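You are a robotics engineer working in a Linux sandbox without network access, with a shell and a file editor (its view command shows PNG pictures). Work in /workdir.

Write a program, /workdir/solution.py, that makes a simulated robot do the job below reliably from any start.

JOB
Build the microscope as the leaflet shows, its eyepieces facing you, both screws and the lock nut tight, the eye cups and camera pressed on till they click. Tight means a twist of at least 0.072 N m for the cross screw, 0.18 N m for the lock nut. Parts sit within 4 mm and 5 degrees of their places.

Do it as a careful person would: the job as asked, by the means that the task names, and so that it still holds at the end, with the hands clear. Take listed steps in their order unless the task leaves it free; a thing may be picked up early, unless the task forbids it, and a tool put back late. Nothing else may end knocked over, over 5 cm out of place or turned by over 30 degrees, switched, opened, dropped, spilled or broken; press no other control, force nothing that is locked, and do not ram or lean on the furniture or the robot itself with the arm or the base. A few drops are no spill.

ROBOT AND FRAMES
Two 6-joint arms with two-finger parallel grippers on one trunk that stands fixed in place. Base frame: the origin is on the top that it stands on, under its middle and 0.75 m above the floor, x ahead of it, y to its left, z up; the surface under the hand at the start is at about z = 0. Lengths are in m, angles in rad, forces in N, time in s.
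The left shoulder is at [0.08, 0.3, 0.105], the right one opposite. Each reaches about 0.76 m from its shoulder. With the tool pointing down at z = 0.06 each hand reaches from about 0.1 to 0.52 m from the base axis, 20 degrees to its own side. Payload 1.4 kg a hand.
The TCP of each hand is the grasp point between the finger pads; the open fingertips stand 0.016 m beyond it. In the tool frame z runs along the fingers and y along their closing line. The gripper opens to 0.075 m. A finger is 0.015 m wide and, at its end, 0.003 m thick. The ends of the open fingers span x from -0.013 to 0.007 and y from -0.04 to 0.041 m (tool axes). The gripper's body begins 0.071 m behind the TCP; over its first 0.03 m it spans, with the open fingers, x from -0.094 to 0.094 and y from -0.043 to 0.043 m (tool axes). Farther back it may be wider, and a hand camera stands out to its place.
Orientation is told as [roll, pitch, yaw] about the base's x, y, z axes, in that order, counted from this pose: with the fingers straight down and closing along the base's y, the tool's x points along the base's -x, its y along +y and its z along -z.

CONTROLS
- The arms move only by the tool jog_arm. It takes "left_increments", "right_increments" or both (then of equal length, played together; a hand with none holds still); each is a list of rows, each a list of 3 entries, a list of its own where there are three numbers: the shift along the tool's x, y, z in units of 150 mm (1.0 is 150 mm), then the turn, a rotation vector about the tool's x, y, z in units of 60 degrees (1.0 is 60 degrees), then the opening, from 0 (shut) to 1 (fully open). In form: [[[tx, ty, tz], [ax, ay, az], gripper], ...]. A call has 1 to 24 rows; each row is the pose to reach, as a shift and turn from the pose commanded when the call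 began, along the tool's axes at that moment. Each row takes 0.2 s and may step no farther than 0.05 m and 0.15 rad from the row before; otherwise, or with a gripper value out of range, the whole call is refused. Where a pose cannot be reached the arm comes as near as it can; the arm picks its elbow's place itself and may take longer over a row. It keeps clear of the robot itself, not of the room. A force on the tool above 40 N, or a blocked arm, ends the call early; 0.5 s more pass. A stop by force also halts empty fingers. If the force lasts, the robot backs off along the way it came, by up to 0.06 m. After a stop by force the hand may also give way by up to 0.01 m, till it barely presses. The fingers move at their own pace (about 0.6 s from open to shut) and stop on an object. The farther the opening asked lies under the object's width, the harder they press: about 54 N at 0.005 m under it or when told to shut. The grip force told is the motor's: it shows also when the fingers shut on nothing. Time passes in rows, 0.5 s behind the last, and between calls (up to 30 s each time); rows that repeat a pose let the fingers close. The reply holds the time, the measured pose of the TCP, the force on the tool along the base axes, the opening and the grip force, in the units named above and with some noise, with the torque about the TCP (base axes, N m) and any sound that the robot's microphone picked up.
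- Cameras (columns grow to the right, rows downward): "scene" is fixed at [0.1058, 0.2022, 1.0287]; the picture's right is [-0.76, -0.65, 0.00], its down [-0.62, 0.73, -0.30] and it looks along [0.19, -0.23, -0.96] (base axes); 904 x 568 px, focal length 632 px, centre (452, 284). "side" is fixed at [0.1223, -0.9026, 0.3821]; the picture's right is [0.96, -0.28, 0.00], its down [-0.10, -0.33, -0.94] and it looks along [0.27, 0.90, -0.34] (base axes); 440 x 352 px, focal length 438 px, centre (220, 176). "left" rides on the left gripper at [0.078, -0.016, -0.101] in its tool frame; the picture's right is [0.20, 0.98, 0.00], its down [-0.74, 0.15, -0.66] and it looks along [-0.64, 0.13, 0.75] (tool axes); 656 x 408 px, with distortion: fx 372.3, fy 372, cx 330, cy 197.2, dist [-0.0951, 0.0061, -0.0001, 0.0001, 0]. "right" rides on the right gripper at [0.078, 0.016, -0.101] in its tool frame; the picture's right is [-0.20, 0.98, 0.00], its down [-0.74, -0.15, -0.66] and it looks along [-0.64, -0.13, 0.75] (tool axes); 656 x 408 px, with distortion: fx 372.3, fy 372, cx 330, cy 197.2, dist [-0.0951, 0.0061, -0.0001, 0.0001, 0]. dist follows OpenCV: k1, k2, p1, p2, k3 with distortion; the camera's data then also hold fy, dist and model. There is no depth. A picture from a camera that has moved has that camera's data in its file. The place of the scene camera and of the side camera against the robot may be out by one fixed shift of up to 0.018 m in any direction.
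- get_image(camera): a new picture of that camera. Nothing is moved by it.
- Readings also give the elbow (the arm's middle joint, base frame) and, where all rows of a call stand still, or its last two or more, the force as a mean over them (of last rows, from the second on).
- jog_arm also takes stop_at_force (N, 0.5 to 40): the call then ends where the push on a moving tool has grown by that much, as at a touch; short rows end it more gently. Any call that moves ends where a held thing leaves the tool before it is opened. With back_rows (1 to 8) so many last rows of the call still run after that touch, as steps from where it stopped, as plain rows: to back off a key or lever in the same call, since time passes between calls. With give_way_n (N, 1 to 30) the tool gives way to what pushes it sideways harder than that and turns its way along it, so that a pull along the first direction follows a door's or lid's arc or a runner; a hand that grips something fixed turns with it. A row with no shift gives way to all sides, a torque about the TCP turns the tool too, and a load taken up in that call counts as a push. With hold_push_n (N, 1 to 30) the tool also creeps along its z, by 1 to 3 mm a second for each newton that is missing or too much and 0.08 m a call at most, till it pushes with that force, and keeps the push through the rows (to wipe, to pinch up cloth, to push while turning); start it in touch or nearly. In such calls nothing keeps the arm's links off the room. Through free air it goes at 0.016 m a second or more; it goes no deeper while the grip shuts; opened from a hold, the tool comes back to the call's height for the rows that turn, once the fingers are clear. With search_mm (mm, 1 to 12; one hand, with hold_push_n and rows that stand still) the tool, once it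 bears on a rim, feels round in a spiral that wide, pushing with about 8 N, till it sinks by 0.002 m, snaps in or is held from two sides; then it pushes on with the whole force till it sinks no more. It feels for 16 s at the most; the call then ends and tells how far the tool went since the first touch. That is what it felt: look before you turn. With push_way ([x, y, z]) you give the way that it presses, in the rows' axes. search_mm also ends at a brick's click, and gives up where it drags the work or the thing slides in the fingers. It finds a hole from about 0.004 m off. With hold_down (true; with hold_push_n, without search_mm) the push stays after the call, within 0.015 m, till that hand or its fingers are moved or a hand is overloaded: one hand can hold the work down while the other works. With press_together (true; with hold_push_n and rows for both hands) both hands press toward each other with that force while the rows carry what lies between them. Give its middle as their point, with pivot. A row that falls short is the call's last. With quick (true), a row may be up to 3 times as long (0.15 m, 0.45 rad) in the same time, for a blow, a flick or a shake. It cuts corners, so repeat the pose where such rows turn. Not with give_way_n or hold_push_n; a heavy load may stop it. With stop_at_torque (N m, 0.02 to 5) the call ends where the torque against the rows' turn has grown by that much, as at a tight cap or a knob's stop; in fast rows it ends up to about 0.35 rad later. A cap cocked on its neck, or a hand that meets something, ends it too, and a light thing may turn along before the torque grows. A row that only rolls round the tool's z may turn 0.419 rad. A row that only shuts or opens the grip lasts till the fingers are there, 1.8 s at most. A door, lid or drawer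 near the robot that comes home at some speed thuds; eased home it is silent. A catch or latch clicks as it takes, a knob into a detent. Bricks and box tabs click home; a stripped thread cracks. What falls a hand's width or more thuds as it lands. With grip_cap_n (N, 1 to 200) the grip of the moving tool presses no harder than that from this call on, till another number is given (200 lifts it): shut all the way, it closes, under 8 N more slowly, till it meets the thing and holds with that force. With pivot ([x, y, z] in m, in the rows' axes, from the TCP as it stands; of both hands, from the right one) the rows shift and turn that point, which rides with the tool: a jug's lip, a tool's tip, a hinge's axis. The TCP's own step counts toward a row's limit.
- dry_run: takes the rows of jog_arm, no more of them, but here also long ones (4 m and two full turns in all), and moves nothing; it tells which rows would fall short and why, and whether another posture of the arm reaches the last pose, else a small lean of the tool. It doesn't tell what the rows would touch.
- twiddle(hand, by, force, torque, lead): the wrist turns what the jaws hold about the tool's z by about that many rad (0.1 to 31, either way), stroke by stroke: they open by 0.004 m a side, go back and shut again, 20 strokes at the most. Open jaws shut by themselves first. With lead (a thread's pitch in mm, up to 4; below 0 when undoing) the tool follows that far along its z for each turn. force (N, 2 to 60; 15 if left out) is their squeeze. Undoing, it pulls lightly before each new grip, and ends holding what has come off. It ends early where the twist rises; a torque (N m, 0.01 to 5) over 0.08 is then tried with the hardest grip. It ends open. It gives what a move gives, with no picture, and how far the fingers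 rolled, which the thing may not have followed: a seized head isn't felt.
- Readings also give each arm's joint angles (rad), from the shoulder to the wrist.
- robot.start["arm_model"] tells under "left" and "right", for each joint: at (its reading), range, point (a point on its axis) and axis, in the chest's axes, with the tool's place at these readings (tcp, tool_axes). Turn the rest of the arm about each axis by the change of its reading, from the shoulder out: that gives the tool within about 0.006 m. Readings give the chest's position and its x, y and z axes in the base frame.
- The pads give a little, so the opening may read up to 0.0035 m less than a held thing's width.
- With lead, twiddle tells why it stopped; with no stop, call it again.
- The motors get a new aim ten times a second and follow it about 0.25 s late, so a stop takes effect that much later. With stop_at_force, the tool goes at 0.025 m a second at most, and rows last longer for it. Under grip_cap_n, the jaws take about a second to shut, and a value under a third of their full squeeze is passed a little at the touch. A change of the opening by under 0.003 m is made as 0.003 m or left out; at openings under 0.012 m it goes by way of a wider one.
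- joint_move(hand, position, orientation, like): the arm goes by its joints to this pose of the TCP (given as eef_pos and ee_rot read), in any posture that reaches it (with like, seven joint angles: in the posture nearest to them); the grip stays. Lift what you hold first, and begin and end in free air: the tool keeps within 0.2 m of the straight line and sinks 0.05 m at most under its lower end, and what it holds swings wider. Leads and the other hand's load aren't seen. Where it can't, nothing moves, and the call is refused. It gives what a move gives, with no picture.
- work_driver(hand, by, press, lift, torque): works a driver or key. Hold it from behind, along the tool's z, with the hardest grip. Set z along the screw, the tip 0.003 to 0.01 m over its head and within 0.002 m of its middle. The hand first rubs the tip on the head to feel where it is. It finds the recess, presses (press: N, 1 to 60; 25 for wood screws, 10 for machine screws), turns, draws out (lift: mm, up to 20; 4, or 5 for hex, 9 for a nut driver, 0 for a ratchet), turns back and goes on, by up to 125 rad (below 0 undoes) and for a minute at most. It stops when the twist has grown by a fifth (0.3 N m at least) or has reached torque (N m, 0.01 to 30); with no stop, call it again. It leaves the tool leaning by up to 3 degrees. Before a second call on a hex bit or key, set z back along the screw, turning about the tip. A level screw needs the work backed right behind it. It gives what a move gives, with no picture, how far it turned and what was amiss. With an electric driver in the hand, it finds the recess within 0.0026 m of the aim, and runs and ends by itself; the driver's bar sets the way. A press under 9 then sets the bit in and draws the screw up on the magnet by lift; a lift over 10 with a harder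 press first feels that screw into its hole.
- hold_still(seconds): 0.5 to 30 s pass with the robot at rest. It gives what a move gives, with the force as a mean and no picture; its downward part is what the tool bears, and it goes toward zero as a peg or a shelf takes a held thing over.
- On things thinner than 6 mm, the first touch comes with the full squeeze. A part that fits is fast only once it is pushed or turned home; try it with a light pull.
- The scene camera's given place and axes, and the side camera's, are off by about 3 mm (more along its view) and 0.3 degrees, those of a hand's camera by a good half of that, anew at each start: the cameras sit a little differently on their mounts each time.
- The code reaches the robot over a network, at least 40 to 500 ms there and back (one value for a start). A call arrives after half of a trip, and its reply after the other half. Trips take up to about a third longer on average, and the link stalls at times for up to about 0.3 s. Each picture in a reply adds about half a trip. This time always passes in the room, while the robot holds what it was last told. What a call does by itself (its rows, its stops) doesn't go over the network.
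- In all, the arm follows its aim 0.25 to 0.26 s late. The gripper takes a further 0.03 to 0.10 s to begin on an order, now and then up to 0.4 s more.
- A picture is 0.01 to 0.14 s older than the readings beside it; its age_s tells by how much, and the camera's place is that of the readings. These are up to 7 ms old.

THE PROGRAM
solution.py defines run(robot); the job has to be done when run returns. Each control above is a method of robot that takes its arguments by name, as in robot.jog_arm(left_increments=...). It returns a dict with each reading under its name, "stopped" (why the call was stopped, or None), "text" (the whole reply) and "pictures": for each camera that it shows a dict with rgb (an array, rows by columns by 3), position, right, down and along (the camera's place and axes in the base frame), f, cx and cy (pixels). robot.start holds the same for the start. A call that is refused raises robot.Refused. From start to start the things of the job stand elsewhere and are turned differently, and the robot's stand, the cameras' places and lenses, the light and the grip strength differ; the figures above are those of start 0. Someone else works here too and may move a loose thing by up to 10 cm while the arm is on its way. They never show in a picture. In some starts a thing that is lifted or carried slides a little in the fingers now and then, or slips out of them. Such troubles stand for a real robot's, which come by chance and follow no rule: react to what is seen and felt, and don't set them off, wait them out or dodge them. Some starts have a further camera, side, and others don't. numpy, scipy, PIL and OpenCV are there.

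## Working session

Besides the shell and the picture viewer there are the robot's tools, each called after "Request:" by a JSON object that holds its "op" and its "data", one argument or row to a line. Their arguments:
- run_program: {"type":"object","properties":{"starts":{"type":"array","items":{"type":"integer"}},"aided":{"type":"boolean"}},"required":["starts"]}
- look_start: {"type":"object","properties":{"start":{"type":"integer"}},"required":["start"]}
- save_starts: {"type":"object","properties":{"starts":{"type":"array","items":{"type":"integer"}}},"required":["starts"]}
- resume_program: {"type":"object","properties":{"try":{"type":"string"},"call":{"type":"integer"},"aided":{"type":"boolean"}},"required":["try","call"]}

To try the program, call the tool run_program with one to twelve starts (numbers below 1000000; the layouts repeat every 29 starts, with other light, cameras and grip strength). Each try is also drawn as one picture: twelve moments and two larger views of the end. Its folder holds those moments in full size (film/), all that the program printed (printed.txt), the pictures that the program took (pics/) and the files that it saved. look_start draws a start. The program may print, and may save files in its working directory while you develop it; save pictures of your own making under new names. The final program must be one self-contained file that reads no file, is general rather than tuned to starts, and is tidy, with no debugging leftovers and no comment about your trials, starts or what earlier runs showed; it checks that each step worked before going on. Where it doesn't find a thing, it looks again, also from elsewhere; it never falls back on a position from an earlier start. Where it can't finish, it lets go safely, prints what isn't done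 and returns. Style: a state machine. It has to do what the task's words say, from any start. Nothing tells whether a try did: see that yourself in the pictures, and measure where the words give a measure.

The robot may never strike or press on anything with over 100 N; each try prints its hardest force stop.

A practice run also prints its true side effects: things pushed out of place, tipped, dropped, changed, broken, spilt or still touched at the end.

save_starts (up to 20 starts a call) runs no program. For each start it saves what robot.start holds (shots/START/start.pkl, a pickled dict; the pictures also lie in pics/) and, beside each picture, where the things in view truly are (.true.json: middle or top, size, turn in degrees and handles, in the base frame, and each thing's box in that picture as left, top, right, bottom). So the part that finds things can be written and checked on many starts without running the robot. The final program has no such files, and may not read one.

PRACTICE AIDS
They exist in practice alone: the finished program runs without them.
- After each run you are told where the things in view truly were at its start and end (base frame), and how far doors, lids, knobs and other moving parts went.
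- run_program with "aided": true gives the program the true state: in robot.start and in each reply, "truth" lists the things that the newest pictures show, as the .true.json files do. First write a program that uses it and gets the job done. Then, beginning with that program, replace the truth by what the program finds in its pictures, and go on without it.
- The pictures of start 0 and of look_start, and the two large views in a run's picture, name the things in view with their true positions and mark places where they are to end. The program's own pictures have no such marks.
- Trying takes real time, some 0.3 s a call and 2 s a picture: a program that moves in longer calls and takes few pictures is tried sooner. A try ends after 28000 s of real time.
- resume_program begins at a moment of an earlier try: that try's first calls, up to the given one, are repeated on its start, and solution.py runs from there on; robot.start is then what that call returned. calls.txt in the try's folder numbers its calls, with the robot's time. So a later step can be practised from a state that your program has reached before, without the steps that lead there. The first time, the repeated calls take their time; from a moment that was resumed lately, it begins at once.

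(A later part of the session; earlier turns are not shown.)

```bash
cd /workdir; cat src/g_world.py src/h_space.py
```

```text
from f_belief import *
# ---------------------------------------------------------------------------------------------
# The things on the table, followed from picture to picture.


def on_table(T, metres, degrees):
    """The covariance of a thing that rests on the table and may slide and turn there."""
    A = adjoint(inv(T) @ shift(T[0, 3], T[1, 3], 0))
    return A @ spread((metres, metres, 0.05 * MM), np.array([0.03, 0.03, degrees])) @ A.T


def loosely(shape, metres, degrees):
    """The covariance of a thing that may shift any way and turn about its middle."""
    A = adjoint(pose(shape.centre))
    return A @ spread(metres, degrees) @ A.T


class Thing(Frame):
    """A part or fixture. grain is the finest pixel size at which its kind has been checked."""

    def __init__(self, belief, kind):
        super().__init__(belief, None, np.eye(4), np.zeros((6, 6)))
        self.kind, self.shape, self.known, self.grain = kind, kind.shape, False, math.inf

    @property
    def loose(self):
        return self.parent is None and not any(getattr(other, "parent", None) is self for other in self.belief.members)

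    def put(self, T, metres, degrees):
        self.reset(None, T, on_table(T, metres, degrees if self.kind.folds or T[2, 2] < 0.9 else 0.1))
        self.known = True

    def relabel(self, T):
        """Takes a pose that leaves the thing alike as its pose."""
        A, P = adjoint(inv(T) @ self.T), self.belief.P
        self.local = self.local @ inv(self.T) @ T
        P[self.slot] = A @ P[self.slot]
        P[:, self.slot] = P[:, self.slot] @ A.T

    def nudged(self):
        """The covariance of an unnoticed push or slip."""
        if self.parent is None:
            return on_table(self.T, 5 * MM, 6 if self.kind.folds or self.T[2, 2] < 0.9 else 0.1)
        return loosely(self.shape, 3 * MM, np.array([4, 4, 6 if self.kind.folds else 0.1]))


class View:
    """A picture, the camera that took it, and how well each thing was seen in it."""

    def __init__(self, picture, camera):
        self.picture, self.camera = picture, camera
        self.quality, self.amount = {}, {}

    def shows(self, thing):
        return self.quality.get(thing, 0.0) > SEEN

    def lacks(self, thing):
        return thing in self.quality and self.amount[thing] > 20 and not self.shows(thing)


SEEN = 0.45
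ROBOT = [(STAND, np.eye(4))] + [(ARM_FOOT, shift(x, y, 0)) for x, y, _ in ROOT.values()]


def note(*words):
    pass


class Table:
    """A map of where the table has been seen bare, and where something unknown lies on it."""

    CELL, CORNER, SIZE, CLUTTER = 5 * MM, np.array([-0.06, -0.9]), (160, 300), 0.028

    def __init__(self):
        self.points = np.c_[np.indices(self.SIZE).reshape(2, -1).T * self.CELL + self.CORNER, np.zeros(np.prod(self.SIZE))]
        self.bare, self.taken = np.zeros(self.SIZE, bool), np.zeros(self.SIZE, bool)
        self.room = np.ones(self.SIZE)

    def spacing(self, mask):
        return cv2.distanceTransform(mask.astype(np.uint8), cv2.DIST_L2, 5).clip(0, 200) * self.CELL

    def mark(self, bare, taken, things):
        named = np.zeros(self.SIZE, np.uint8)
        for thing in things:
            cells = (apply(thing.T, thing.kind.skin)[:, :2] - self.CORNER) / self.CELL
            cv2.fillConvexPoly(named, cv2.convexHull(np.round(cells[:, ::-1]).astype(np.int32)), 1)
        self.bare |= bare.reshape(self.SIZE)
        self.taken = (self.taken | taken.reshape(self.SIZE)) & (self.spacing(named == 0) > 0.02)
        self.room = self.spacing(self.bare | ~self.taken)

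    def distances(self, points):
        """How far points are from the table and from the unknown things on it."""
        i, j = np.clip(np.round((points[:, :2] - self.CORNER) / self.CELL).astype(int), 0, np.array(self.SIZE) - 1).T
        return np.minimum(points[:, 2], np.hypot(self.room[i, j], np.maximum(points[:, 2] - self.CLUTTER, 0)))

    def clear_points(self, radius):
        x, y, _ = self.points.T
        return self.points[(self.spacing(self.bare).ravel() > radius) & (x > 0.05) & (x < 0.62)][::3]


class World:
    def __init__(self, start):
        self.belief = Belief()
        self.tools = {hand: Tool(self.belief, hand, inverse(hand, told_pose(start, hand))) for hand in HANDS}
        self.cameras = {hand: tool.camera for hand, tool in self.tools.items()}
        self.cameras["scene"] = Frame(self.belief, None, camera_pose(start["pictures"]["scene"]), spread(10 * MM, 0.5))
        self.things = [Thing(self.belief, kind) for kind in [BASE, *(step.kind for step in STEPS), BLOCK, LEAFLET, LEAFLET]]
        self.base, self.table, self.refused = self.things[0], Table(), []
        self.blanks = {hand: Picture(start["pictures"][hand]) for hand in HANDS}

    def known(self):
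        return [thing for thing in self.things if thing.known]

    def movable(self):
        return [thing for thing in self.known() if thing.loose and thing.kind.grips]

    def built(self):
        return [thing for thing in self.known() if thing is self.base or isinstance(thing.parent, Thing)]

    def may_hold(self, place):
        """Whether a place is near enough to the base for a part of its kit to lie there."""
        return abs(place[1] - self.base.T[1, 3]) < 0.52 if self.base.known else place[1] < 0.45

    def unknown_height(self):
        """How high the tallest part stands that has not been found."""
        return max([t.shape.high[2] for t in self.things[:-3] if not t.known], default=0.0)

    def hide_fingers(self, picture, hand, opening):
        for hull in finger_hulls(hand, opening):
            picture.cover(apply(inv(self.cameras[hand].local), hull), 4, picture.free)

    def blank(self, hand, opening):
        """A picture that only tells which part of a hand camera's view the fingers leave free."""
        picture = copy.copy(self.blanks[hand])
        picture.free = picture.free.copy()
        self.hide_fingers(picture, hand, opening)
        return picture

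    def view(self, data, name):
        """Makes a view of a camera's picture, with the robot masked out."""
        picture, camera = Picture(data), self.cameras[name]
        back = inv(camera.T)
        for hand, tool in self.tools.items():
            if hand == name:
                self.hide_fingers(picture, hand, tool.width)
            else:
                picture.cover_balls(moved(back, tool.balls(tool.q, tool.width)))
        return View(picture, camera)

    def fit(self, view, thing, extra=0.0):
        back = inv(view.camera.T)
        bodies = [(t.shape, t.T) for t in [thing] + [t for t in view.amount if t is not thing and t.known]] + ROBOT
        return Fit(view.picture, [(shape, back @ T) for shape, T in bodies], thing.doubt(view.camera) + extra)

    def observe(self, view, thing, steady=False):
        """Fits a thing to a view and corrects the belief by it. A steady thing is sought farther off only if it isn't seen."""
        best, tool = self.fit(view, thing), view.camera.parent
        view.amount[thing] = best.amount
        if best.amount < 6:
            return
        if best.solve().quality < (SEEN if steady else 0.7) and best.amount > 15 and not isinstance(thing.parent, Thing):
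            wide = self.fit(view, thing, thing.nudged()).solve()
            moves = best.edges.jacobian(view.picture, best.guess) @ (wide.x - best.x)
            if wide.quality > max(best.quality + 0.15, 0.55) and np.abs(moves).max() > 2.5:
                note("  nudged", thing.kind.name, best.quality, wide.quality, wide.x)
                thing.loosen(thing.nudged())
                if tool and not any(view.shows(t) and t.parent is not tool for t in view.quality):
                    tool.loosen(6 * tool.wobble())
                best = wide
        view.quality[thing] = best.quality if best.misfit < 40 else 0.0
        if view.shows(thing):
            self.belief.observe(thing.against(view.camera)[1], *best.information())

    def follow(self, view, steady=None):
        """Fits the known things to a view, the plainest first."""
        back = inv(view.camera.T)
        view.amount = {t: 0.0 for t in self.known() if view.picture.may_show(apply(back @ t.T, t.shape.centre), t.shape.radius)}
        amounts = {t: self.fit(view, t).amount * (3 if t.kind is BASE else 1) for t in view.amount if t.kind is not LEAFLET}
        for thing in sorted(amounts, key=lambda t: -amounts[t]):
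            self.observe(view, thing, thing is steady)
        return view
from h_find import *
# ---------------------------------------------------------------------------------------------
# Keeping clear of things, and paths round them.

FAR, ROOMY = 0.03, 0.014
PARK = {"right": np.array([-1.2, -0.3, 1.6, 1.0, 0, 0]), "left": np.array([1.2, -0.3, 1.6, 1.0, 0, 0])}


class Space:
    """What one arm has to keep clear of: the table up to a floor, these (shape, pose) pairs and the other arm."""

    def __init__(self, world, hand, bodies, parked=False, floor=0.0):
        self.tool, other = world.tools[hand], world.tools[OTHER[hand]]
        self.table, self.floor = world.table, floor
        frames = other.frames(PARK[other.hand] if parked else other.q)
        self.other = np.vstack([arm_balls(frames), [*apply(frames[5], (-0.02, 0, -0.07)), 0.11]])
        self.bodies = [(shape, inv(T)) for shape, T in bodies + ROBOT]
        self.centres = np.array([apply(inv(back), shape.centre) for shape, back in self.bodies])
        self.radii = np.array([shape.radius for shape, _ in self.bodies])

    def distances(self, balls, count=None):
        """How far each ball is from the first count bodies, up to FAR."""
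        P, r = balls[:, :3], balls[:, 3]
        d = np.minimum(self.table.distances(P) - r, FAR)
        middle = (P.min(0) + P.max(0)) / 2
        reach = (np.linalg.norm(P - middle, axis=1) + r).max() + FAR
        for k in np.flatnonzero((np.linalg.norm(self.centres - middle, axis=1) < self.radii + reach)[:count]):
            shape, back = self.bodies[k]
            outside = np.maximum(np.abs(apply(back, P) - shape.centre) - (shape.high - shape.centre), 0)
            j = np.flatnonzero(np.sqrt((outside * outside).sum(1)) - r < d)
            if len(j):
                d[j] = np.minimum(d[j], shape.distance(apply(back, P[j])) - r[j])
        for *centre, radius in self.other[np.linalg.norm(self.other[:, :3] - middle, axis=1) < self.other[:, 3] + reach]:
            d = np.minimum(d, np.linalg.norm(P - centre, axis=1) - r - radius - 0.01)
        return d

    def gaps(self, q, opening, load=None, T=None):
        """The clearance of the fingers with their load, that of the rest of the arm, and the height over the floor."""
        frames = self.tool.frames(q)
        balls = hand_balls(self.tool.hand, opening)
        if load is not None:
            balls = np.vstack([np.c_[load, np.zeros(len(load))], balls])
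        balls = moved(frames[5] if T is None else T, balls)
        d, n = self.distances(balls), len(PALM[self.tool.hand])
        arm = arm_balls(frames)
        hand = moved(frames[5], PALM[self.tool.hand][-7:])
        own = np.linalg.norm(hand[:, None, :3] - arm[:8, :3], axis=2) - hand[:, 3:] - arm[:8, 3] + 0.01
        return d[:-n].min(), min(d[-n:].min(), self.distances(arm[2:], -2).min(), own.min()), (balls[:, 2] - balls[:, 3]).min() - self.floor

    def retreat(self, q, opening, load):
        """Joint steps along the shortest straight way out of a tight place. The tool tilts where a joint is at its end."""
        T, gaps = forward(self.tool.hand, q), np.array(self.gaps(q, opening, load))
        low, high, found = np.minimum(q, JOINT_LOW + 0.05), np.maximum(q, JOINT_HIGH - 0.05), []
        for way in (-T[:3, 2], unit(UP - T[:3, 2]), UP, unit(-T[:3, 2] * (1, 1, 0))) if gaps[:2].min() < ROOMY else ():
            steps = [q]
            while len(steps) < 15:
                p, X = steps[-1], pose(way * 0.012 * len(steps)) @ T
                for _ in range(3):
                    J, error = joint_motions(self.tool.hand, p), twist(inv(forward(self.tool.hand, p)) @ X)
                    scale = np.array([1, 1, 1, 0.05, 0.05, 0.05])
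                    step = np.linalg.lstsq(J * scale[:, None], error * scale, rcond=None)[0]
                    J[:, (p + step < low) | (p + step > high)] = 0
                    p = p + np.linalg.lstsq(J * scale[:, None], error * scale, rcond=None)[0]
                now = np.array(self.gaps(p, opening, load))
                if (now < np.minimum(gaps - 1.5 * MM, ROOMY)).any() or np.abs(p - steps[-1]).max() > 0.15 or joint_room(p) < 0:
                    break
                steps.append(p)
                if now[:2].min() > ROOMY:
                    found.append(steps[1:])
                    break
        return min(found, key=len, default=[])

    def path(self, start, goal, opening, load=None):
        """Joint waypoints from start to goal, or None."""
        direct = self.route(start, goal, opening, load, 0)
        if direct:
            return direct
        first, last = ([q] + self.retreat(q, opening, load) for q in (start, goal))
        middle = self.route(first[-1], last[-1], opening, load, 600)
        return middle and first[1:] + middle + last[-2::-1]

    def route(self, start, goal, opening, load, attempts):
        """Grows random trees from both ends till they meet. The room asked for grows with the distance from the ends."""
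        ends = np.array([start, goal])
        tight = np.array([self.gaps(q, opening, load) for q in ends]) - 0.5 * MM

        def free(q):
            away = np.abs(ends - q).max(1, keepdims=True)
            return (self.gaps(q, opening, load) >= np.minimum(tight + 0.04 * away, ROOMY).min(0)).all()

        def joined(a, b):
            n = int(np.abs(b - a) @ (0.5, 0.5, 0.4, 0.25, 0.2, 0.13) / 0.012) + 1
            return all(free(a + (b - a) * (k + 1) / n) for k in sorted(range(n), key=lambda k: -((k + 1) & -(k + 1))))

        if joined(start, goal):
            return [goal]
        rng, trees = np.random.default_rng(0), ([(start, None)], [(goal, None)])
        for attempt in range(attempts):
            side = attempt % 2
            here, there = (tree[rng.integers(len(tree))][0] for tree in (trees[side], trees[1 - side]))
            aim = here + (there - here) * rng.uniform(0, 0.7)
            aim = aim + rng.normal((0, -0.15, -0.1, -0.1, 0, 0), 0.08 + attempt / 400)
            aim, tips = np.clip(aim, JOINT_LOW + 0.08, JOINT_HIGH - 0.08), []
            for tree in (trees[side], trees[1 - side]):
                node = min(tree, key=lambda node: norm(node[0] - aim))
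                if not joined(node[0], aim):
                    break
                tips.append((aim, node))
                tree.append(tips[-1])
            if len(tips) == 2:
                first, second = (chain(tip) for tip in tips[::1 - 2 * side])
                points = first[::-1] + second[1:]
                kept = [0]
                while kept[-1] < len(points) - 1:
                    i = kept[-1]
                    kept.append(next(j for j in range(len(points) - 1, i, -1) if j == i + 1 or joined(points[i], points[j])))
                return [points[i] for i in kept[1:]]
        return None


def chain(node):
    return [node[0]] + (chain(node[1]) if node[1] else [])
```

```bash
cd /workdir; cat src/i_plan.py src/j_arm.py
```

```text
from h_space import *
# ---------------------------------------------------------------------------------------------
# Choosing grips, and places on the table to change them.

APPROACH, HOVER = 40 * MM, 17 * MM
BODY_GAP, JOINT_GAP = 4 * MM, 0.07
LOW_POINTS = np.array([(x * MM, y * MM, z * MM, 1) for x, z in ((7, 16), (-6, 16), (-94, -59), (90, -100)) for y in (3, -3)]).T


class Stance:
    """A hand at a part: the part's pose, the grip, the way in which the open hand comes and goes, and the poses it passes."""

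    def __init__(self, hand, T, grip, way, opening, poses, cost):
        self.hand, self.T, self.grip, self.way, self.opening, self.poses = hand, T, grip, way, opening, poses
        self.cost = cost + grip.cost + 0.15 * (hand == "left")


def cheapest(options):
    return sorted(filter(None, options), key=lambda option: option.cost)


@functools.lru_cache(None)
def sound_grips(kind):
    """The grips in which nothing but the pads meets the part."""
    def sound(grip):
        balls = moved(grip.T, hand_balls("right", grip.width + 2.5 * MM))
        d = kind.shape.distance(balls[:, :3]) - balls[:, 3] * (balls[:, 3] > 5 * MM)
        return d.min() > 0 and d[2 * len(FINGER):].min() > BODY_GAP
    return [grip for grip in kind.grips if sound(grip)]


class Planner:
    """Plans the handling of one thing. The things in ignored count as taken away."""

    def __init__(self, world, thing, ignored=()):
        self.world, self.thing, self.kind = world, thing, thing.kind
        self.others = [(t.shape, t.T) for t in world.known() if t is not thing and t not in ignored]
        self.spaces = {hand: Space(world, hand, self.others, True) for hand in HANDS}
        self.grips = sound_grips(self.kind)

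    def strain(self, hand, T):
        """What a tool pose costs the joints; infinite where they don't reach it."""
        q = self.world.tools[hand].rough_joints(T)
        room = joint_room(q)
        if room < JOINT_GAP or any(hand == h and np.abs(q - other).max() < 0.2 for h, other in self.world.refused):
            return math.inf
        return 0.03 / room + 0.1 * abs(q[4]) + 0.05 * abs(q[5]) + 0.2 * max(1.1 - q[2], 0)

    def near(self, hand, T):
        return norm(apply(T, self.kind.shape.centre) - ROOT[hand]) < 0.76 + self.kind.shape.radius

    def crowding(self, hand, poses, opening):
        """What the nearness of things costs along these tool poses; infinite where the hand meets one."""
        space, worst = self.spaces[hand], 0.0
        for T in poses:
            q = space.tool.rough_joints(T)
            if joint_room(q) < JOINT_GAP - 0.03:
                return math.inf
            finger, body, _ = space.gaps(q, opening, T=T)
            if finger < self.kind.gap or body < BODY_GAP:
                return math.inf
            worst = max(worst, 0.3 * MM / (finger - self.kind.gap + 0.8 * MM) + 3 * MM / body)
        return worst

    def reaches(self, hand, T, grip, rise):
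        """The part's like poses in which a hand reaches a grip over the table, with the strain; the easiest first."""
        poses = T @ np.array(self.kind.turns)
        tips = (poses @ grip.T)[:, 2] @ (LOW_POINTS + np.outer((0, grip.width / 2, 0, 0), np.sign(LOW_POINTS[1])))
        found = []
        for P in poses[tips.min(1) > self.kind.gap - 0.5 * MM]:
            strain = self.strain(hand, P @ grip.T)
            if strain < math.inf:
                found.append((strain + self.strain(hand, pose(rise) @ P @ grip.T), P))
        return sorted((option for option in found if option[0] < math.inf), key=lambda option: option[0])

    def stance(self, hand, T, grip, rise, options=None):
        """The best way to stand at the part in pose T, from where it can be raised by the vector rise."""
        for strain, P in options or self.reaches(hand, T, grip, rise):
            tool = P @ grip.T
            lifted = [pose(rise * s) @ tool for s in np.linspace(0, 1, int(norm(rise) / 0.02) + 2)]
            cost = self.crowding(hand, lifted, grip.width)
            for gape in (16 * MM, 7 * MM) if cost < math.inf else ():
                opening = min(grip.width + gape, 75 * MM)
                for way in (-tool[:3, 2], unit(UP - tool[:3, 2]), UP):
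                    poses = [pose(way * APPROACH * s) @ tool for s in (0, 0.3, 0.6, 1)]
                    balls = np.vstack([moved(inv(P) @ X, hand_balls(hand, opening)) for X in poses])
                    if (self.kind.shape.distance(balls[:, :3]) - balls[:, 3]).min() > 1.5 * MM:
                        coming = self.crowding(hand, poses, opening)
                        if coming < math.inf:
                            return Stance(hand, P, grip, way, opening, lifted + poses, strain / 2 + max(cost, coming) + 2 * MM / gape)
        return None

    def picks(self, hand, T, grips, most):
        """Up to so many stances from which the part in pose T can be lifted, the best first."""
        found = []
        reached = [(grip, self.reaches(hand, T, grip, UP * HOVER)) for grip in grips if self.near(hand, T)]
        for grip, options in sorted((r for r in reached if r[1]), key=lambda r: r[0].cost + r[1][0][0] / 2):
            found += filter(None, [self.stance(hand, T, grip, UP * HOVER, options)])
            if len(found) == most:
                break
        return cheapest(found)

    def all_picks(self):
        return cheapest(s for hand in HANDS for s in self.picks(hand, self.thing.T, self.grips, 8))

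    def blindness(self, stance, step):
        """How unsure the hand's camera leaves the end of a part that hangs over its seat."""
        T = stance.T @ shift(0, 0, step.depth - step.short + 4 * MM)
        tool, picture = T @ stance.grip.T, self.world.blank(stance.hand, stance.grip.width)
        back = inv(tool @ MOUNT[stance.hand])
        bodies = [(self.kind.shape, T)] + [(t.shape, t.T) for t in self.world.built()]
        seen, firmness = [(shape, back @ X) for shape, X in bodies], np.zeros((2, 6, 6))
        for k, (shape, X) in enumerate(seen):
            if picture.may_show(apply(X, shape.centre), shape.radius):
                edges = Edges(picture, seen, k)
                J = edges.jacobian(picture, X) @ adjoint(inv(bodies[k][1]) @ T)
                firmness[min(k, 1)] += (J.T * edges.weight * edges.plain) @ J * 0.2
        A = adjoint(inv(T) @ tool)
        priors = [A @ spread(metres, degrees) @ A.T for metres, degrees in ((1 * MM, 2), (2 * MM, 0.5))]
        doubt = sum(np.linalg.inv(np.linalg.inv(P) + H) for P, H in zip(priors, firmness))
        return math.sqrt(doubt[0, 0] + doubt[1, 1])

    def fittings(self, hand, seat, step, grips):
        """The stances at which the part can be brought home to its seat, the best first."""
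        rise = seat[:3, 2] * (step.depth - step.short + HOVER)
        found = list(filter(None, [self.stance(hand, seat @ shift(0, 0, step.short), grip, rise) for grip in grips if self.near(hand, seat)]))
        for stance in found:
            stance.blind = self.blindness(stance, step)
            stance.cost += stance.blind / MM
        return cheapest(found)

    def spots(self, near):
        """Free places on the table, the nearest to a point and the roomiest first."""
        size = min(self.kind.shape.high[:2] - self.kind.shape.centre[:2])
        points = self.world.table.clear_points(size + 0.015)
        balls = np.c_[points[:, :2], np.full(len(points), 0.08), np.zeros(len(points))]
        room = np.full(len(points), 0.09)
        for shape, T in self.others + ROBOT:
            for z in (0.004, 0.03):
                balls[:, 2] = z
                room = np.minimum(room, shape.distance(apply(inv(T), balls[:, :3])) + (0.0 if shape.high[2] > 0.03 else 0.01))
        order = np.argsort(np.linalg.norm(points[:, :2] - near[:2], axis=1) - 3 * room)
        spots = []
        for p in points[order[room[order] > size + 0.02]]:
            if all(norm(p - other) > 0.035 for other in spots):
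                spots.append(p)
        return spots

    def rests(self, spot):
        """The poses in which the part can stand on a spot with room round it."""
        count = 12 // (self.kind.folds or (1 if self.kind.rests[0][2, 2] < 0.9 else 12))
        centre = self.kind.shape.centre * (1, 1, 0)
        poses = [pose(spot) @ rz(k * math.pi / 6) @ self.kind.rests[0] @ pose(-centre) for k in range(count)]
        skin = np.c_[self.kind.skin, np.zeros(len(self.kind.skin))]
        return [T for T in poses if self.spaces["right"].distances(moved(shift(0, 0, 0.02) @ T, skin)).min() > 0.012
                and min(shape.distance(apply(inv(X) @ T, self.kind.skin)).min() for shape, X in self.others) > 0.012]

    def transfer(self, picks, spots, onward=()):
        """An errand that sets the part down on a spot, such that it can be taken from there for one of the onward stances."""
        for spot in spots[:60]:
            found = []
            for T in self.rests(spot):
                puts = ((pick, self.stance(pick.hand, T, pick.grip, UP * HOVER)) for pick in picks)
                later = cheapest(s for hand in HANDS for s in self.picks(hand, T, [o.grip for o in onward if o.hand == hand], 1))
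                pick, put = next((pair for pair in puts if pair[1]), (None, None)) if later or not onward else (None, None)
                if put:
                    found.append(Errand(self.thing, pick, put, False, sum(s.cost for s in later[:1])))
            if found:
                return cheapest(found)[0]
        return None


class Errand:
    """A thing to pick up, and the stance in which it is fitted or else set down."""

    def __init__(self, thing, pick, goal, fits, cost=0.0):
        self.thing, self.pick, self.goal, self.fits, self.cost = thing, pick, goal, fits, pick.cost + goal.cost + cost


class Fetching:
    """Chooses the next errand for a step: the fitting itself, a change of grip, or clearing something away."""

    def __init__(self, world, step, carrier):
        self.world, self.step, self.seat = world, step, carrier.T @ step.seat
        self.loose = world.movable()
        self.planners = [Planner(world, thing) for thing in self.loose if thing.kind is step.kind]

    def fittings(self, planner):
        return cheapest(s for hand in HANDS for s in planner.fittings(hand, self.seat, self.step, planner.grips))

    def direct(self, planner, fittings):
        goals = {(s.hand, s.grip): s for s in fittings}
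        return cheapest(Errand(planner.thing, pick, goals[hand, pick.grip], True) for hand in HANDS
                        for pick in planner.picks(hand, planner.thing.T, [s.grip for s in fittings if s.hand == hand], 6))

    def regrip(self, planner, onward):
        spots = planner.spots((planner.thing.T[:3, 3] + self.world.base.T[:3, 3]) / 2)
        return cheapest([planner.transfer(planner.all_picks, spots, onward)] if planner.all_picks else [])

    def errand(self, choosy):
        """A choosy search changes the grip where that gives a clearly better fitting."""
        fittings = [self.fittings(planner) for planner in self.planners]
        if not any(fittings):
            return clearing(self.world, self.fittings(Planner(self.world, self.planners[0].thing, self.loose)))
        for slack in (0.6, math.inf) if choosy else (math.inf,):
            for way in (self.direct, self.regrip):
                found = cheapest(errand for planner, options in zip(self.planners, fittings) if options
                                 for errand in way(planner, [s for s in options if s.cost < options[0].cost + slack]))
                if found:
                    return found[0]
        for planner in self.planners:
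            errand = clearing(self.world, Planner(self.world, planner.thing, self.loose).all_picks, [planner.thing])
            if errand:
                return errand
        return None


def clearing(world, stances, kept=(), depth=2):
    """An errand that takes a part out of the way of one of these stances."""
    options = []
    for stance in stances:
        tool = world.tools[stance.hand]
        balls = np.vstack([tool.balls(tool.rough_joints(T), stance.opening) for T in stance.poses])
        things = [t for t in world.movable() if t not in kept and touches(t, balls, BODY_GAP)]
        if things:
            options.append((len(things) + 0.5 * stance.cost, things, balls))
    for _, things, balls in sorted(options, key=lambda option: option[0])[:4]:
        errand = removal(world, things, balls, kept, depth)
        if errand:
            return errand
    return None


def touches(thing, balls, gap):
    return (thing.shape.distance(apply(inv(thing.T), balls[:, :3])) - balls[:, 3]).min() < gap


def removal(world, things, balls, kept=(), depth=2):
    """An errand that moves one of these things to where it is clear of the balls, or that makes room for doing so."""
    for thing in things:
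        planner, size = Planner(world, thing), thing.shape.radius + 0.02
        low = np.vstack([balls[balls[:, 2] - balls[:, 3] < thing.shape.high[2] + 0.02][::5], (*world.base.T[:3, 3], 0.15)])
        spots = [p for p in planner.spots(thing.T[:3, 3]) if (np.linalg.norm(low[:, :2] - p[:2], axis=1) - low[:, 3]).min() > size]
        errand = planner.all_picks and planner.transfer(planner.all_picks, spots)
        if errand:
            return errand
    for thing in things if depth else ():
        errand = clearing(world, Planner(world, thing, world.movable()).all_picks, [*kept, thing], depth - 1)
        if errand:
            return errand
    return None
from i_plan import *
# ---------------------------------------------------------------------------------------------
# Moving an arm. Goals are true poses of the tool; what is sent is in terms of its readings.

FULL = 75 * MM


class Trouble(Exception):
    """Something has not gone as planned."""


class Arm:
    def __init__(self, robot, world, hand):
        self.robot, self.world, self.hand, self.tool = robot, world, hand, world.tools[hand]
        self.aim = self.told = told_pose(robot.start, hand)
        self.opening, self.cap, self.reply = FULL, 200, robot.start
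        self.lead, self.camera_offsets = np.zeros(6), []
        self.read_picture(robot.start["pictures"][hand])

    def read_picture(self, data):
        """A picture's camera data are a newer reading of the pose, with a small fixed offset."""
        T = camera_pose(data) @ inv(MOUNT[self.hand])
        self.camera_offsets.append(T[:3, 3] - told_pose(self.reply, self.hand)[:3, 3])
        self.told = pose(-np.median(self.camera_offsets, 0)) @ T
        self.tool.read(self.told)

    @property
    def held(self):
        return next((thing for thing in self.world.known() if thing.parent is self.tool), None)

    @property
    def force(self):
        return np.array(self.reply[self.hand + "_wrist_force"])

    def play(self, poses, **options):
        """Sends poses as rows, and tells whether all of them were played."""
        for k in range(0, len(poses), 20):
            steps = [twist(inv(self.aim) @ T) for T in poses[k:k + 20]]
            rows = [[(x[:3] / 0.15).tolist(), (x[3:] / (60 * DEG)).tolist(), self.opening / FULL] for x in steps]
            self.reply = self.robot.jog_arm(**{self.hand + "_increments": rows}, **options)
            azimuths = np.array([wrist_azimuth(self.hand, T) for T in poses[k:k + 20]])
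            swings = [a for a in azimuths[-1] - azimuths if abs(a) > 0.6 * DEG]
            self.aim, self.told = poses[k:k + 20][-1], told_pose(self.reply, self.hand)
            self.tool.read(self.told, swings[-1] if swings else 0.0)
            self.tool.width = self.reply[self.hand + "_gripper_width"]
            if self.reply["stopped"] or "out of reach" in self.reply["text"] or "would meet" in self.reply["text"]:
                self.aim, self.lead = self.told, np.zeros(6)
                return False
        return True

    def joints_for(self, T):
        q = self.tool.joints_for(T)
        if joint_room(q) < -0.03:
            raise Trouble("the %s arm does not reach" % self.hand)
        return q

    def command(self, T):
        """The pose to ask for so that the tool truly comes to T."""
        X = forward(self.hand, self.joints_for(T))
        return pose(X[:3, 3] + self.lead[:3], rotation(self.lead[3:]) @ X[:3, :3])

    def glide(self, goals, pace=0.01, **options):
        """Goes along straight lines through the goals, by pace metres a row."""
        poses = [self.aim]
        for start, T in zip([self.tool.T] + goals, goals):
            x = twist(inv(start) @ T)
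            n = int(max(norm(x[:3]) / pace, norm(x[3:]) / min(10 * pace, 0.12))) + 1
            for k in range(n):
                goal = self.command(between(start, T, (k + 1) / n))
                y = twist(inv(poses[-1]) @ goal)
                m = int(max(norm(y[:3]) / 0.045, norm(y[3:]) / 0.14)) + 1
                poses += [poses[-1] @ nudge(y * (i + 1) / m) for i in range(m)]
        return self.play(poses[1:], **options)

    def settle(self, T, tolerance, point=(0, 0, 0), axis=UP):
        """Creeps to T till a point of the tool is within tolerance of its place there, and less nearly along an axis.

        Small shifts come out more exactly than turns do, so the tool is turned only where it has to be.
        Where something holds it up, it doesn't push on."""
        tries = []
        for _ in range(8):
            q, place = self.joints_for(T), apply(self.told, point)
            X = forward(self.hand, q)
            error, turn = apply(X, point) - place, rotvec(X[:3, :3] @ self.told[:3, :3].T)
            turn = 0.8 * turn * (norm(turn) > 0.5 * DEG + 5 * tolerance)
            if norm(error - 0.5 * axis * (axis @ error)) < tolerance and not turn.any() or norm(self.aim[:3, 3] - X[:3, 3]) > 0.015:
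                break
            tries.append((norm(error), self.aim))
            if len(tries) > 2 and 1 * MM < tries[-1][0] > 0.6 * tries[-3][0]:
                note("   held up", error * 1000)
                self.play([tries[-3][1]])
                break
            swing = wrist_azimuth(self.hand, pose(error) @ self.told) - self.tool.q[0]
            q[0] += (self.tool.slack + math.copysign(Tool.PLAY, swing)) * (abs(swing) > 0.04 * DEG)
            self.play([pose(apply(forward(self.hand, q), point) - place) @ about(place, nudge(np.r_[0, 0, 0, turn])) @ self.aim])
        self.keep_aim(T)

    def keep_aim(self, T):
        """Takes the present command as the one that brings the tool to T."""
        X = forward(self.hand, self.joints_for(T))
        self.lead = np.r_[self.aim[:3, 3] - X[:3, 3], rotvec(self.aim[:3, :3] @ X[:3, :3].T)]

    def travel(self, q, opening=None, floor=0.0):
        """Goes to these joint readings on a path that is clear of everything."""
        held = self.held
        space = Space(self.world, self.hand, [(t.shape, t.T) for t in self.world.known() if t is not held], floor=floor)
        if held:
            path = space.path(self.tool.q, q, self.tool.width, apply(held.local, held.kind.skin))
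        else:
            self.opening = self.opening if opening is None else opening
            path = space.path(self.tool.q, q, max(self.opening, self.tool.width))
        if path is None:
            raise Trouble("the %s arm finds no free path" % self.hand)
        poses, start = [], inverse(self.hand, self.aim)
        for a, b in zip([self.tool.q if start is None else start] + path, path):
            poses += joint_rows(self.hand, a, b)
        self.lead = np.zeros(6)
        if not self.play(poses) and np.abs(self.tool.q - q).max() > 0.06:
            self.world.refused.append((self.hand, q))
            raise Trouble("the %s arm was stopped on its way" % self.hand)
        self.aim = between(self.aim, self.told, 0.25)

    def grip(self, opening, cap=None, then=(), **options):
        """Opens or shuts the fingers, then goes on through some poses. Gives the width."""
        self.opening = opening
        if cap is not None and cap != self.cap:
            self.cap = options["grip_cap_n"] = cap
        self.play([self.aim, *then], **options)
        return self.tool.width


def joint_rows(hand, a, b):
    """Tool poses along a line of joint angles, with a gentle start and end."""
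    frames = [forward(hand, a + (b - a) * s) for s in np.linspace(0, 1, 13)]
    steps = np.array([twist(inv(A) @ B) for A, B in zip(frames, frames[1:])])
    rows = 12 * max(np.linalg.norm(steps[:, :3], axis=1).max() / 0.04, np.linalg.norm(steps[:, 3:], axis=1).max() / 0.125)
    speeds = np.r_[0.25, 0.6, np.ones(max(math.ceil(rows - 1.7), 0)), 0.55, 0.22, 0.08] if rows > 0.35 else np.ones(1)
    return [forward(hand, a + (b - a) * s) for s in np.cumsum(speeds) / speeds.sum()]
```

```bash
cd /workdir; cat src/k_hands.py src/l_fit.py
```

```text
from j_arm import *
# ---------------------------------------------------------------------------------------------
# Looking, picking and putting.


class Lost(Trouble):
    """A thing is not where it was believed to be."""


POSTURES = [rz(heading * DEG) @ ry(-lean * DEG) @ DOWN @ rz(roll * DEG)
            for heading in range(0, 360, 20) for lean in (0, 15, 30, 45) for roll in (0, 45, -45, 90, -90, 135, -135, 180)
            if lean or not roll]
LOOKOUTS = np.array([(0.5, 0.3), (0.2, 0.3), (0.18, 0.1), (0.45, 0.1), (0.47, -0.12), (0.17, -0.1), (0.18, -0.29), (0.48, -0.3)])


class Hands:
    def __init__(self, robot):
        self.robot, self.world = robot, World(robot.start)
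        self.arms = {hand: Arm(robot, self.world, hand) for hand in HANDS}

    def look(self, camera, steady=None):
        data = self.robot.get_image(camera=camera)["pictures"][camera]
        if camera in self.arms:
            self.arms[camera].read_picture(data)
        return self.world.follow(self.world.view(data, camera), steady)

    def park(self, hand):
        arm = self.arms[hand]
        if np.abs(arm.tool.q - PARK[hand]).max() > 0.1:
            arm.travel(PARK[hand], FULL, self.world.unknown_height())

    def use(self, hand):
        self.park(OTHER[hand])
        return self.arms[hand]

    def viewpoint(self, hand, point, distances, wish, floor=0.0):
        """Joints at which the hand's camera looks at a point. wish gives a cost for the line of sight."""
        tool, options = self.world.tools[hand], []
        space = Space(self.world, hand, [(t.shape, t.T) for t in self.world.known()], True, floor)
        ray = MOUNT[hand][:3, :3] @ unit(np.array([0, -0.18, 1]))
        for k, distance in enumerate(distances):
            for R in POSTURES:
                T = pose(point) @ R @ pose(-MOUNT[hand][:3, 3] - ray * distance)
                q = tool.rough_joints(T) if T[2, 3] > floor + 0.03 else None
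                if joint_room(q) > 0.1:
                    options.append((wish(R[:3, :3] @ ray) + 0.15 * norm(q - tool.q) + 0.2 * k, len(options), q))
        return next((q for _, _, q in sorted(options)[:150] if min(space.gaps(q, FULL)) > 0.02), None)

    def inspect(self, point, wish, hand="right"):
        """Looks at a point from near by with a hand's camera."""
        q = self.viewpoint(hand, point, (0.17, 0.21, 0.26), wish)
        if q is not None:
            self.use(hand).travel(q, FULL)
        return self.look(hand)

    def search(self, camera, fallen=False):
        search = Search(self.world, self.look(camera))
        search.run(fallen)
        return search.strangers

    def search_at(self, point, distance, slant=(0, 0), fallen=False):
        """Searches round a point of the table with a hand's camera. Gives the places of what it can't name."""
        floor, sight = self.world.unknown_height(), unit(np.r_[slant, -1.0])
        for hand in HANDS if point[1] < 0.08 else HANDS[::-1]:
            q = self.viewpoint(hand, np.r_[point[:2], 0], distance + np.arange(4) * 0.05, lambda ray: angle_between(ray, sight), floor)
            if q is not None:
                self.use(hand).travel(q, FULL, floor)
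                return self.search(hand, fallen)
        return []

    def survey(self):
        """Looks over the whole table."""
        for camera in ("scene", *HANDS):
            search = Search(self.world, self.world.follow(self.world.view(self.robot.start["pictures"][camera], camera)))
            search.run()
        for hand, arm in self.arms.items():
            arm.play(joint_rows(hand, arm.tool.q, arm.tool.q - (0, 0.4, 0, 0, 0, 0)))
            self.park(hand)
        self.search("scene")
        self.find([self.world.base], np.array([0.35, -0.3]))
        for point in self.lookouts():
            self.search_at(point, 0.3)
        self.find(self.world.things[:-3], self.world.base.T[:2, 3])

    def lookouts(self):
        base = self.world.base
        return np.clip(LOOKOUTS + (0, base.T[1, 3] if base.known else -0.25), -0.75, 0.6)

    def find(self, things, near):
        """Searches round a place, then wherever something unnamed lies, from new sides till the things are found."""
        for distance, slant in ((0.26, (0, 0)), (0.2, (0.5, -0.4)), (0.24, (0.3, 0.7))):
            if all(thing.known for thing in things):
                return
            strangers, seen = self.search_at(near, distance, slant, True), [near]
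            if not all(thing.known for thing in things):
                for hand in HANDS:
                    self.park(hand)
                strangers += self.search("scene", True)
            while not all(thing.known for thing in things):
                places = [(norm(p[:2] - near) + cost, p[:2]) for group, cost in ((strangers, 0), (self.lookouts(), 0.3)) for p in group
                          if min(norm(p[:2] - other) for other in seen) > 0.07 and p[0] < 0.7]
                if not places:
                    break
                seen.append(min(places, key=lambda place: place[0])[1])
                strangers += self.search_at(seen[-1], distance, slant, True)

    def pick(self, thing, stance):
        arm = self.use(stance.hand)
        grip, planned = stance.grip.T, stance.T
        thing.relabel(min((thing.T @ turn for turn in thing.kind.turns), key=lambda T: norm(T - planned)))

        def goal(back):
            return pose(stance.way * back) @ thing.T @ grip

        arm.travel(arm.joints_for(goal(APPROACH)), stance.opening)
        for back in (APPROACH, 14 * MM):
            if back < APPROACH:
                arm.settle(goal(APPROACH), 2 * MM)
                arm.glide([goal(back)])
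            if not self.look(arm.hand).shows(thing):
                arm.glide([goal(APPROACH)])
                raise Lost("the %s is not seen in its place" % thing.kind.name)
            if np.linalg.norm(apply(thing.T, thing.kind.skin) - apply(planned, thing.kind.skin), axis=1).max() > 8 * MM:
                arm.glide([goal(APPROACH)])
                raise Trouble("the %s has moved" % thing.kind.name)
        arm.settle(goal(14 * MM), 1 * MM)
        arm.glide([goal(0)], 5 * MM)
        arm.settle(goal(0), 0.7 * MM)
        width = arm.grip(0, thing.kind.squeeze)
        note("grip", thing.kind.name, width, twist(inv(goal(0)) @ arm.tool.T))
        if abs(width - stance.grip.width + 1.5 * MM) > 3.5 * MM:
            arm.grip(stance.opening)
            arm.glide([goal(APPROACH)])
            raise Lost("the fingers missed the %s" % thing.kind.name)
        self.clasp(arm, thing, grip)
        arm.glide([pose(UP * HOVER) @ arm.tool.T], 5 * MM)

    def clasp(self, arm, thing, grip):
        """Takes in that the closing fingers have centred the thing and squared it to themselves."""
        thing.attach(arm.tool)
        A = adjoint(inv(thing.local))
        thing.loosen(A @ spread(np.array([0.3, 3, 0.3]) * MM, np.array([2, 0.5, 2])) @ A.T)
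        axes = np.eye(6)[[1, 3, 5]]
        arm.tool.measure(thing, axes @ twist(thing.local @ grip), np.diag([0.3 * MM, 0.5 * DEG, 0.5 * DEG]) ** 2, axes)
        arm.tool.load = thing.kind.mass

    def release(self, arm, stance, parent):
        thing = arm.held
        thing.attach(parent)
        arm.tool.load = 0.0
        arm.grip(stance.opening)
        return thing

    def withdraw(self, arm, stance):
        T = arm.tool.T
        arm.glide([pose(stance.way * 8 * MM) @ T], 4 * MM)
        arm.glide([pose(stance.way * APPROACH) @ T])

    def put(self, stance):
        """Sets the held thing down on the table."""
        arm = self.arms[stance.hand]
        thing = arm.held

        def goal(height):
            return pose(UP * height) @ stance.T @ inv(thing.local)

        arm.travel(arm.joints_for(goal(HOVER)))
        self.look(arm.hand)
        arm.settle(goal(HOVER), 2 * MM)
        arm.glide([goal(4 * MM), goal(-1.5 * MM)], 4 * MM)
        note("put", thing.kind.name, twist(inv(stance.T) @ thing.T))
        self.release(arm, stance, None)
        thing.put(shift(*(thing.T - stance.T)[:2, 3], 0) @ stance.T, 1.5 * MM, 2 if thing.kind.folds else 0.1)
        self.withdraw(arm, stance)
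        self.look(arm.hand)
from k_hands import *
# ---------------------------------------------------------------------------------------------
# Fitting a held part into or over its seat.


class Fitting:
    def __init__(self, hands, step, carrier, stance):
        self.hands, self.step, self.carrier, self.stance = hands, step, carrier, stance
        self.arm = hands.arms[stance.hand]
        self.thing = self.arm.held
        self.seat = step.seat @ min(step.kind.turns, key=lambda turn: norm(carrier.T @ step.seat @ turn - stance.T))

    @property
    def axis(self):
        return (self.carrier.T @ self.seat)[:3, 2]

    def goal(self, height):
        return self.carrier.T @ self.seat @ shift(0, 0, height) @ inv(self.thing.local)

    def offset(self):
        return twist(inv(self.carrier.T @ self.seat) @ self.thing.T)

    def look(self, near=True):
        """Near its seat, a part's shadow may be taken for it."""
        if not self.hands.look(self.arm.hand, self.thing if near else None).shows(self.thing):
            note("held thing not seen")

    def look_in_touch(self):
        """The wrist bends under a load, and the part may slide in the fingers."""
        tool = self.arm.tool
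        tool.loosen(40 * tool.wobble())
        self.thing.loosen(loosely(self.thing.shape, 0.4 * MM, 0.7))
        self.look()
        tool.loosen(40 * tool.wobble())

    def hover(self):
        arm, depth = self.arm, self.step.depth
        arm.glide([self.goal(depth + 4 * MM)], 4 * MM)
        self.look()
        arm.settle(self.goal(depth + 3 * MM), 0.35 * MM, self.thing.local[:3, 3], self.axis)
        note("hover", self.offset(), np.sqrt(np.diag(self.thing.doubt(self.carrier))), arm.force)

    def feel(self, push, width):
        arm = self.arm
        arm.play([arm.aim] * 2, hold_push_n=push, search_mm=width, push_way=(arm.aim[:3, :3].T @ -self.axis).tolist())
        arm.aim, arm.lead = arm.told, np.zeros(6)

    def sunk(self):
        self.look_in_touch()
        note("seen", self.offset() - [0, 0, self.step.depth, 0, 0, 0], self.arm.force)
        return self.step.depth - self.offset()[2]

    def enter(self):
        """Brings the part's end into the seat. Feeling round would tip a part that is held high, so that comes later."""
        arm, step = self.arm, self.step
        arm.travel(arm.joints_for(self.goal(step.depth + HOVER)))
        self.look(False)
        arm.settle(self.goal(step.depth + HOVER), 2 * MM, self.thing.local[:3, 3], self.axis)
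        way, low = min(step.depth - step.short, 5 * MM), self.stance.grip.T[2, 3] < 45 * MM
        for attempt in range(5):
            self.hover()
            arm.glide([self.goal(step.depth - way - 2 * MM)], 1.5 * MM)
            note("probe", self.offset() - [0, 0, step.depth, 0, 0, 0], arm.force)
            if self.sunk() > 0.5 * way:
                return
            if low or attempt > 1:
                self.feel(6, 4 if low else 2)
                if self.sunk() > 0.5 * way:
                    return
            arm.glide([pose(self.axis * (way + 4 * MM)) @ arm.tool.T], 4 * MM)
            self.look_in_touch()
        raise Trouble("the %s does not go in" % step.name)

    def slide(self):
        arm, step = self.arm, self.step
        while self.offset()[2] > step.short + 0.02:
            height = self.offset()[2]
            arm.glide([self.goal(max(height - 0.04, step.short + 0.01))], 6 * MM)
            self.look_in_touch()
            note("slid", self.offset(), arm.force)
            if self.offset()[2] > height - 5 * MM:
                raise Trouble("the %s jams" % step.name)
        arm.glide([self.goal(step.short - 2 * MM)], 3 * MM)
        note("home", self.offset(), arm.force)

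    def let_go(self):
        self.hands.release(self.arm, self.stance, self.carrier)
        self.thing.reset(self.carrier, self.seat @ shift(0, 0, self.step.thread.travel if self.step.thread else 0), loosely(self.thing.shape, 1.5 * MM, 2))
        self.hands.withdraw(self.arm, self.stance)
        view = self.hands.look(self.arm.hand)
        note("result", view.shows(self.thing), twist(inv(self.seat) @ self.thing.local), np.sqrt(np.diag(self.thing.doubt(self.carrier))))
        if self.step.depth < 5 * MM:
            self.thing.loosen(loosely(self.thing.shape, 1 * MM, 1))
            view = self.hands.inspect(self.thing.T[:3, 3], lambda ray: abs(ray[2] + 0.3))
            note("side", view.shows(self.thing), twist(inv(self.seat) @ self.thing.local), np.sqrt(np.diag(self.thing.doubt(self.carrier))))
```

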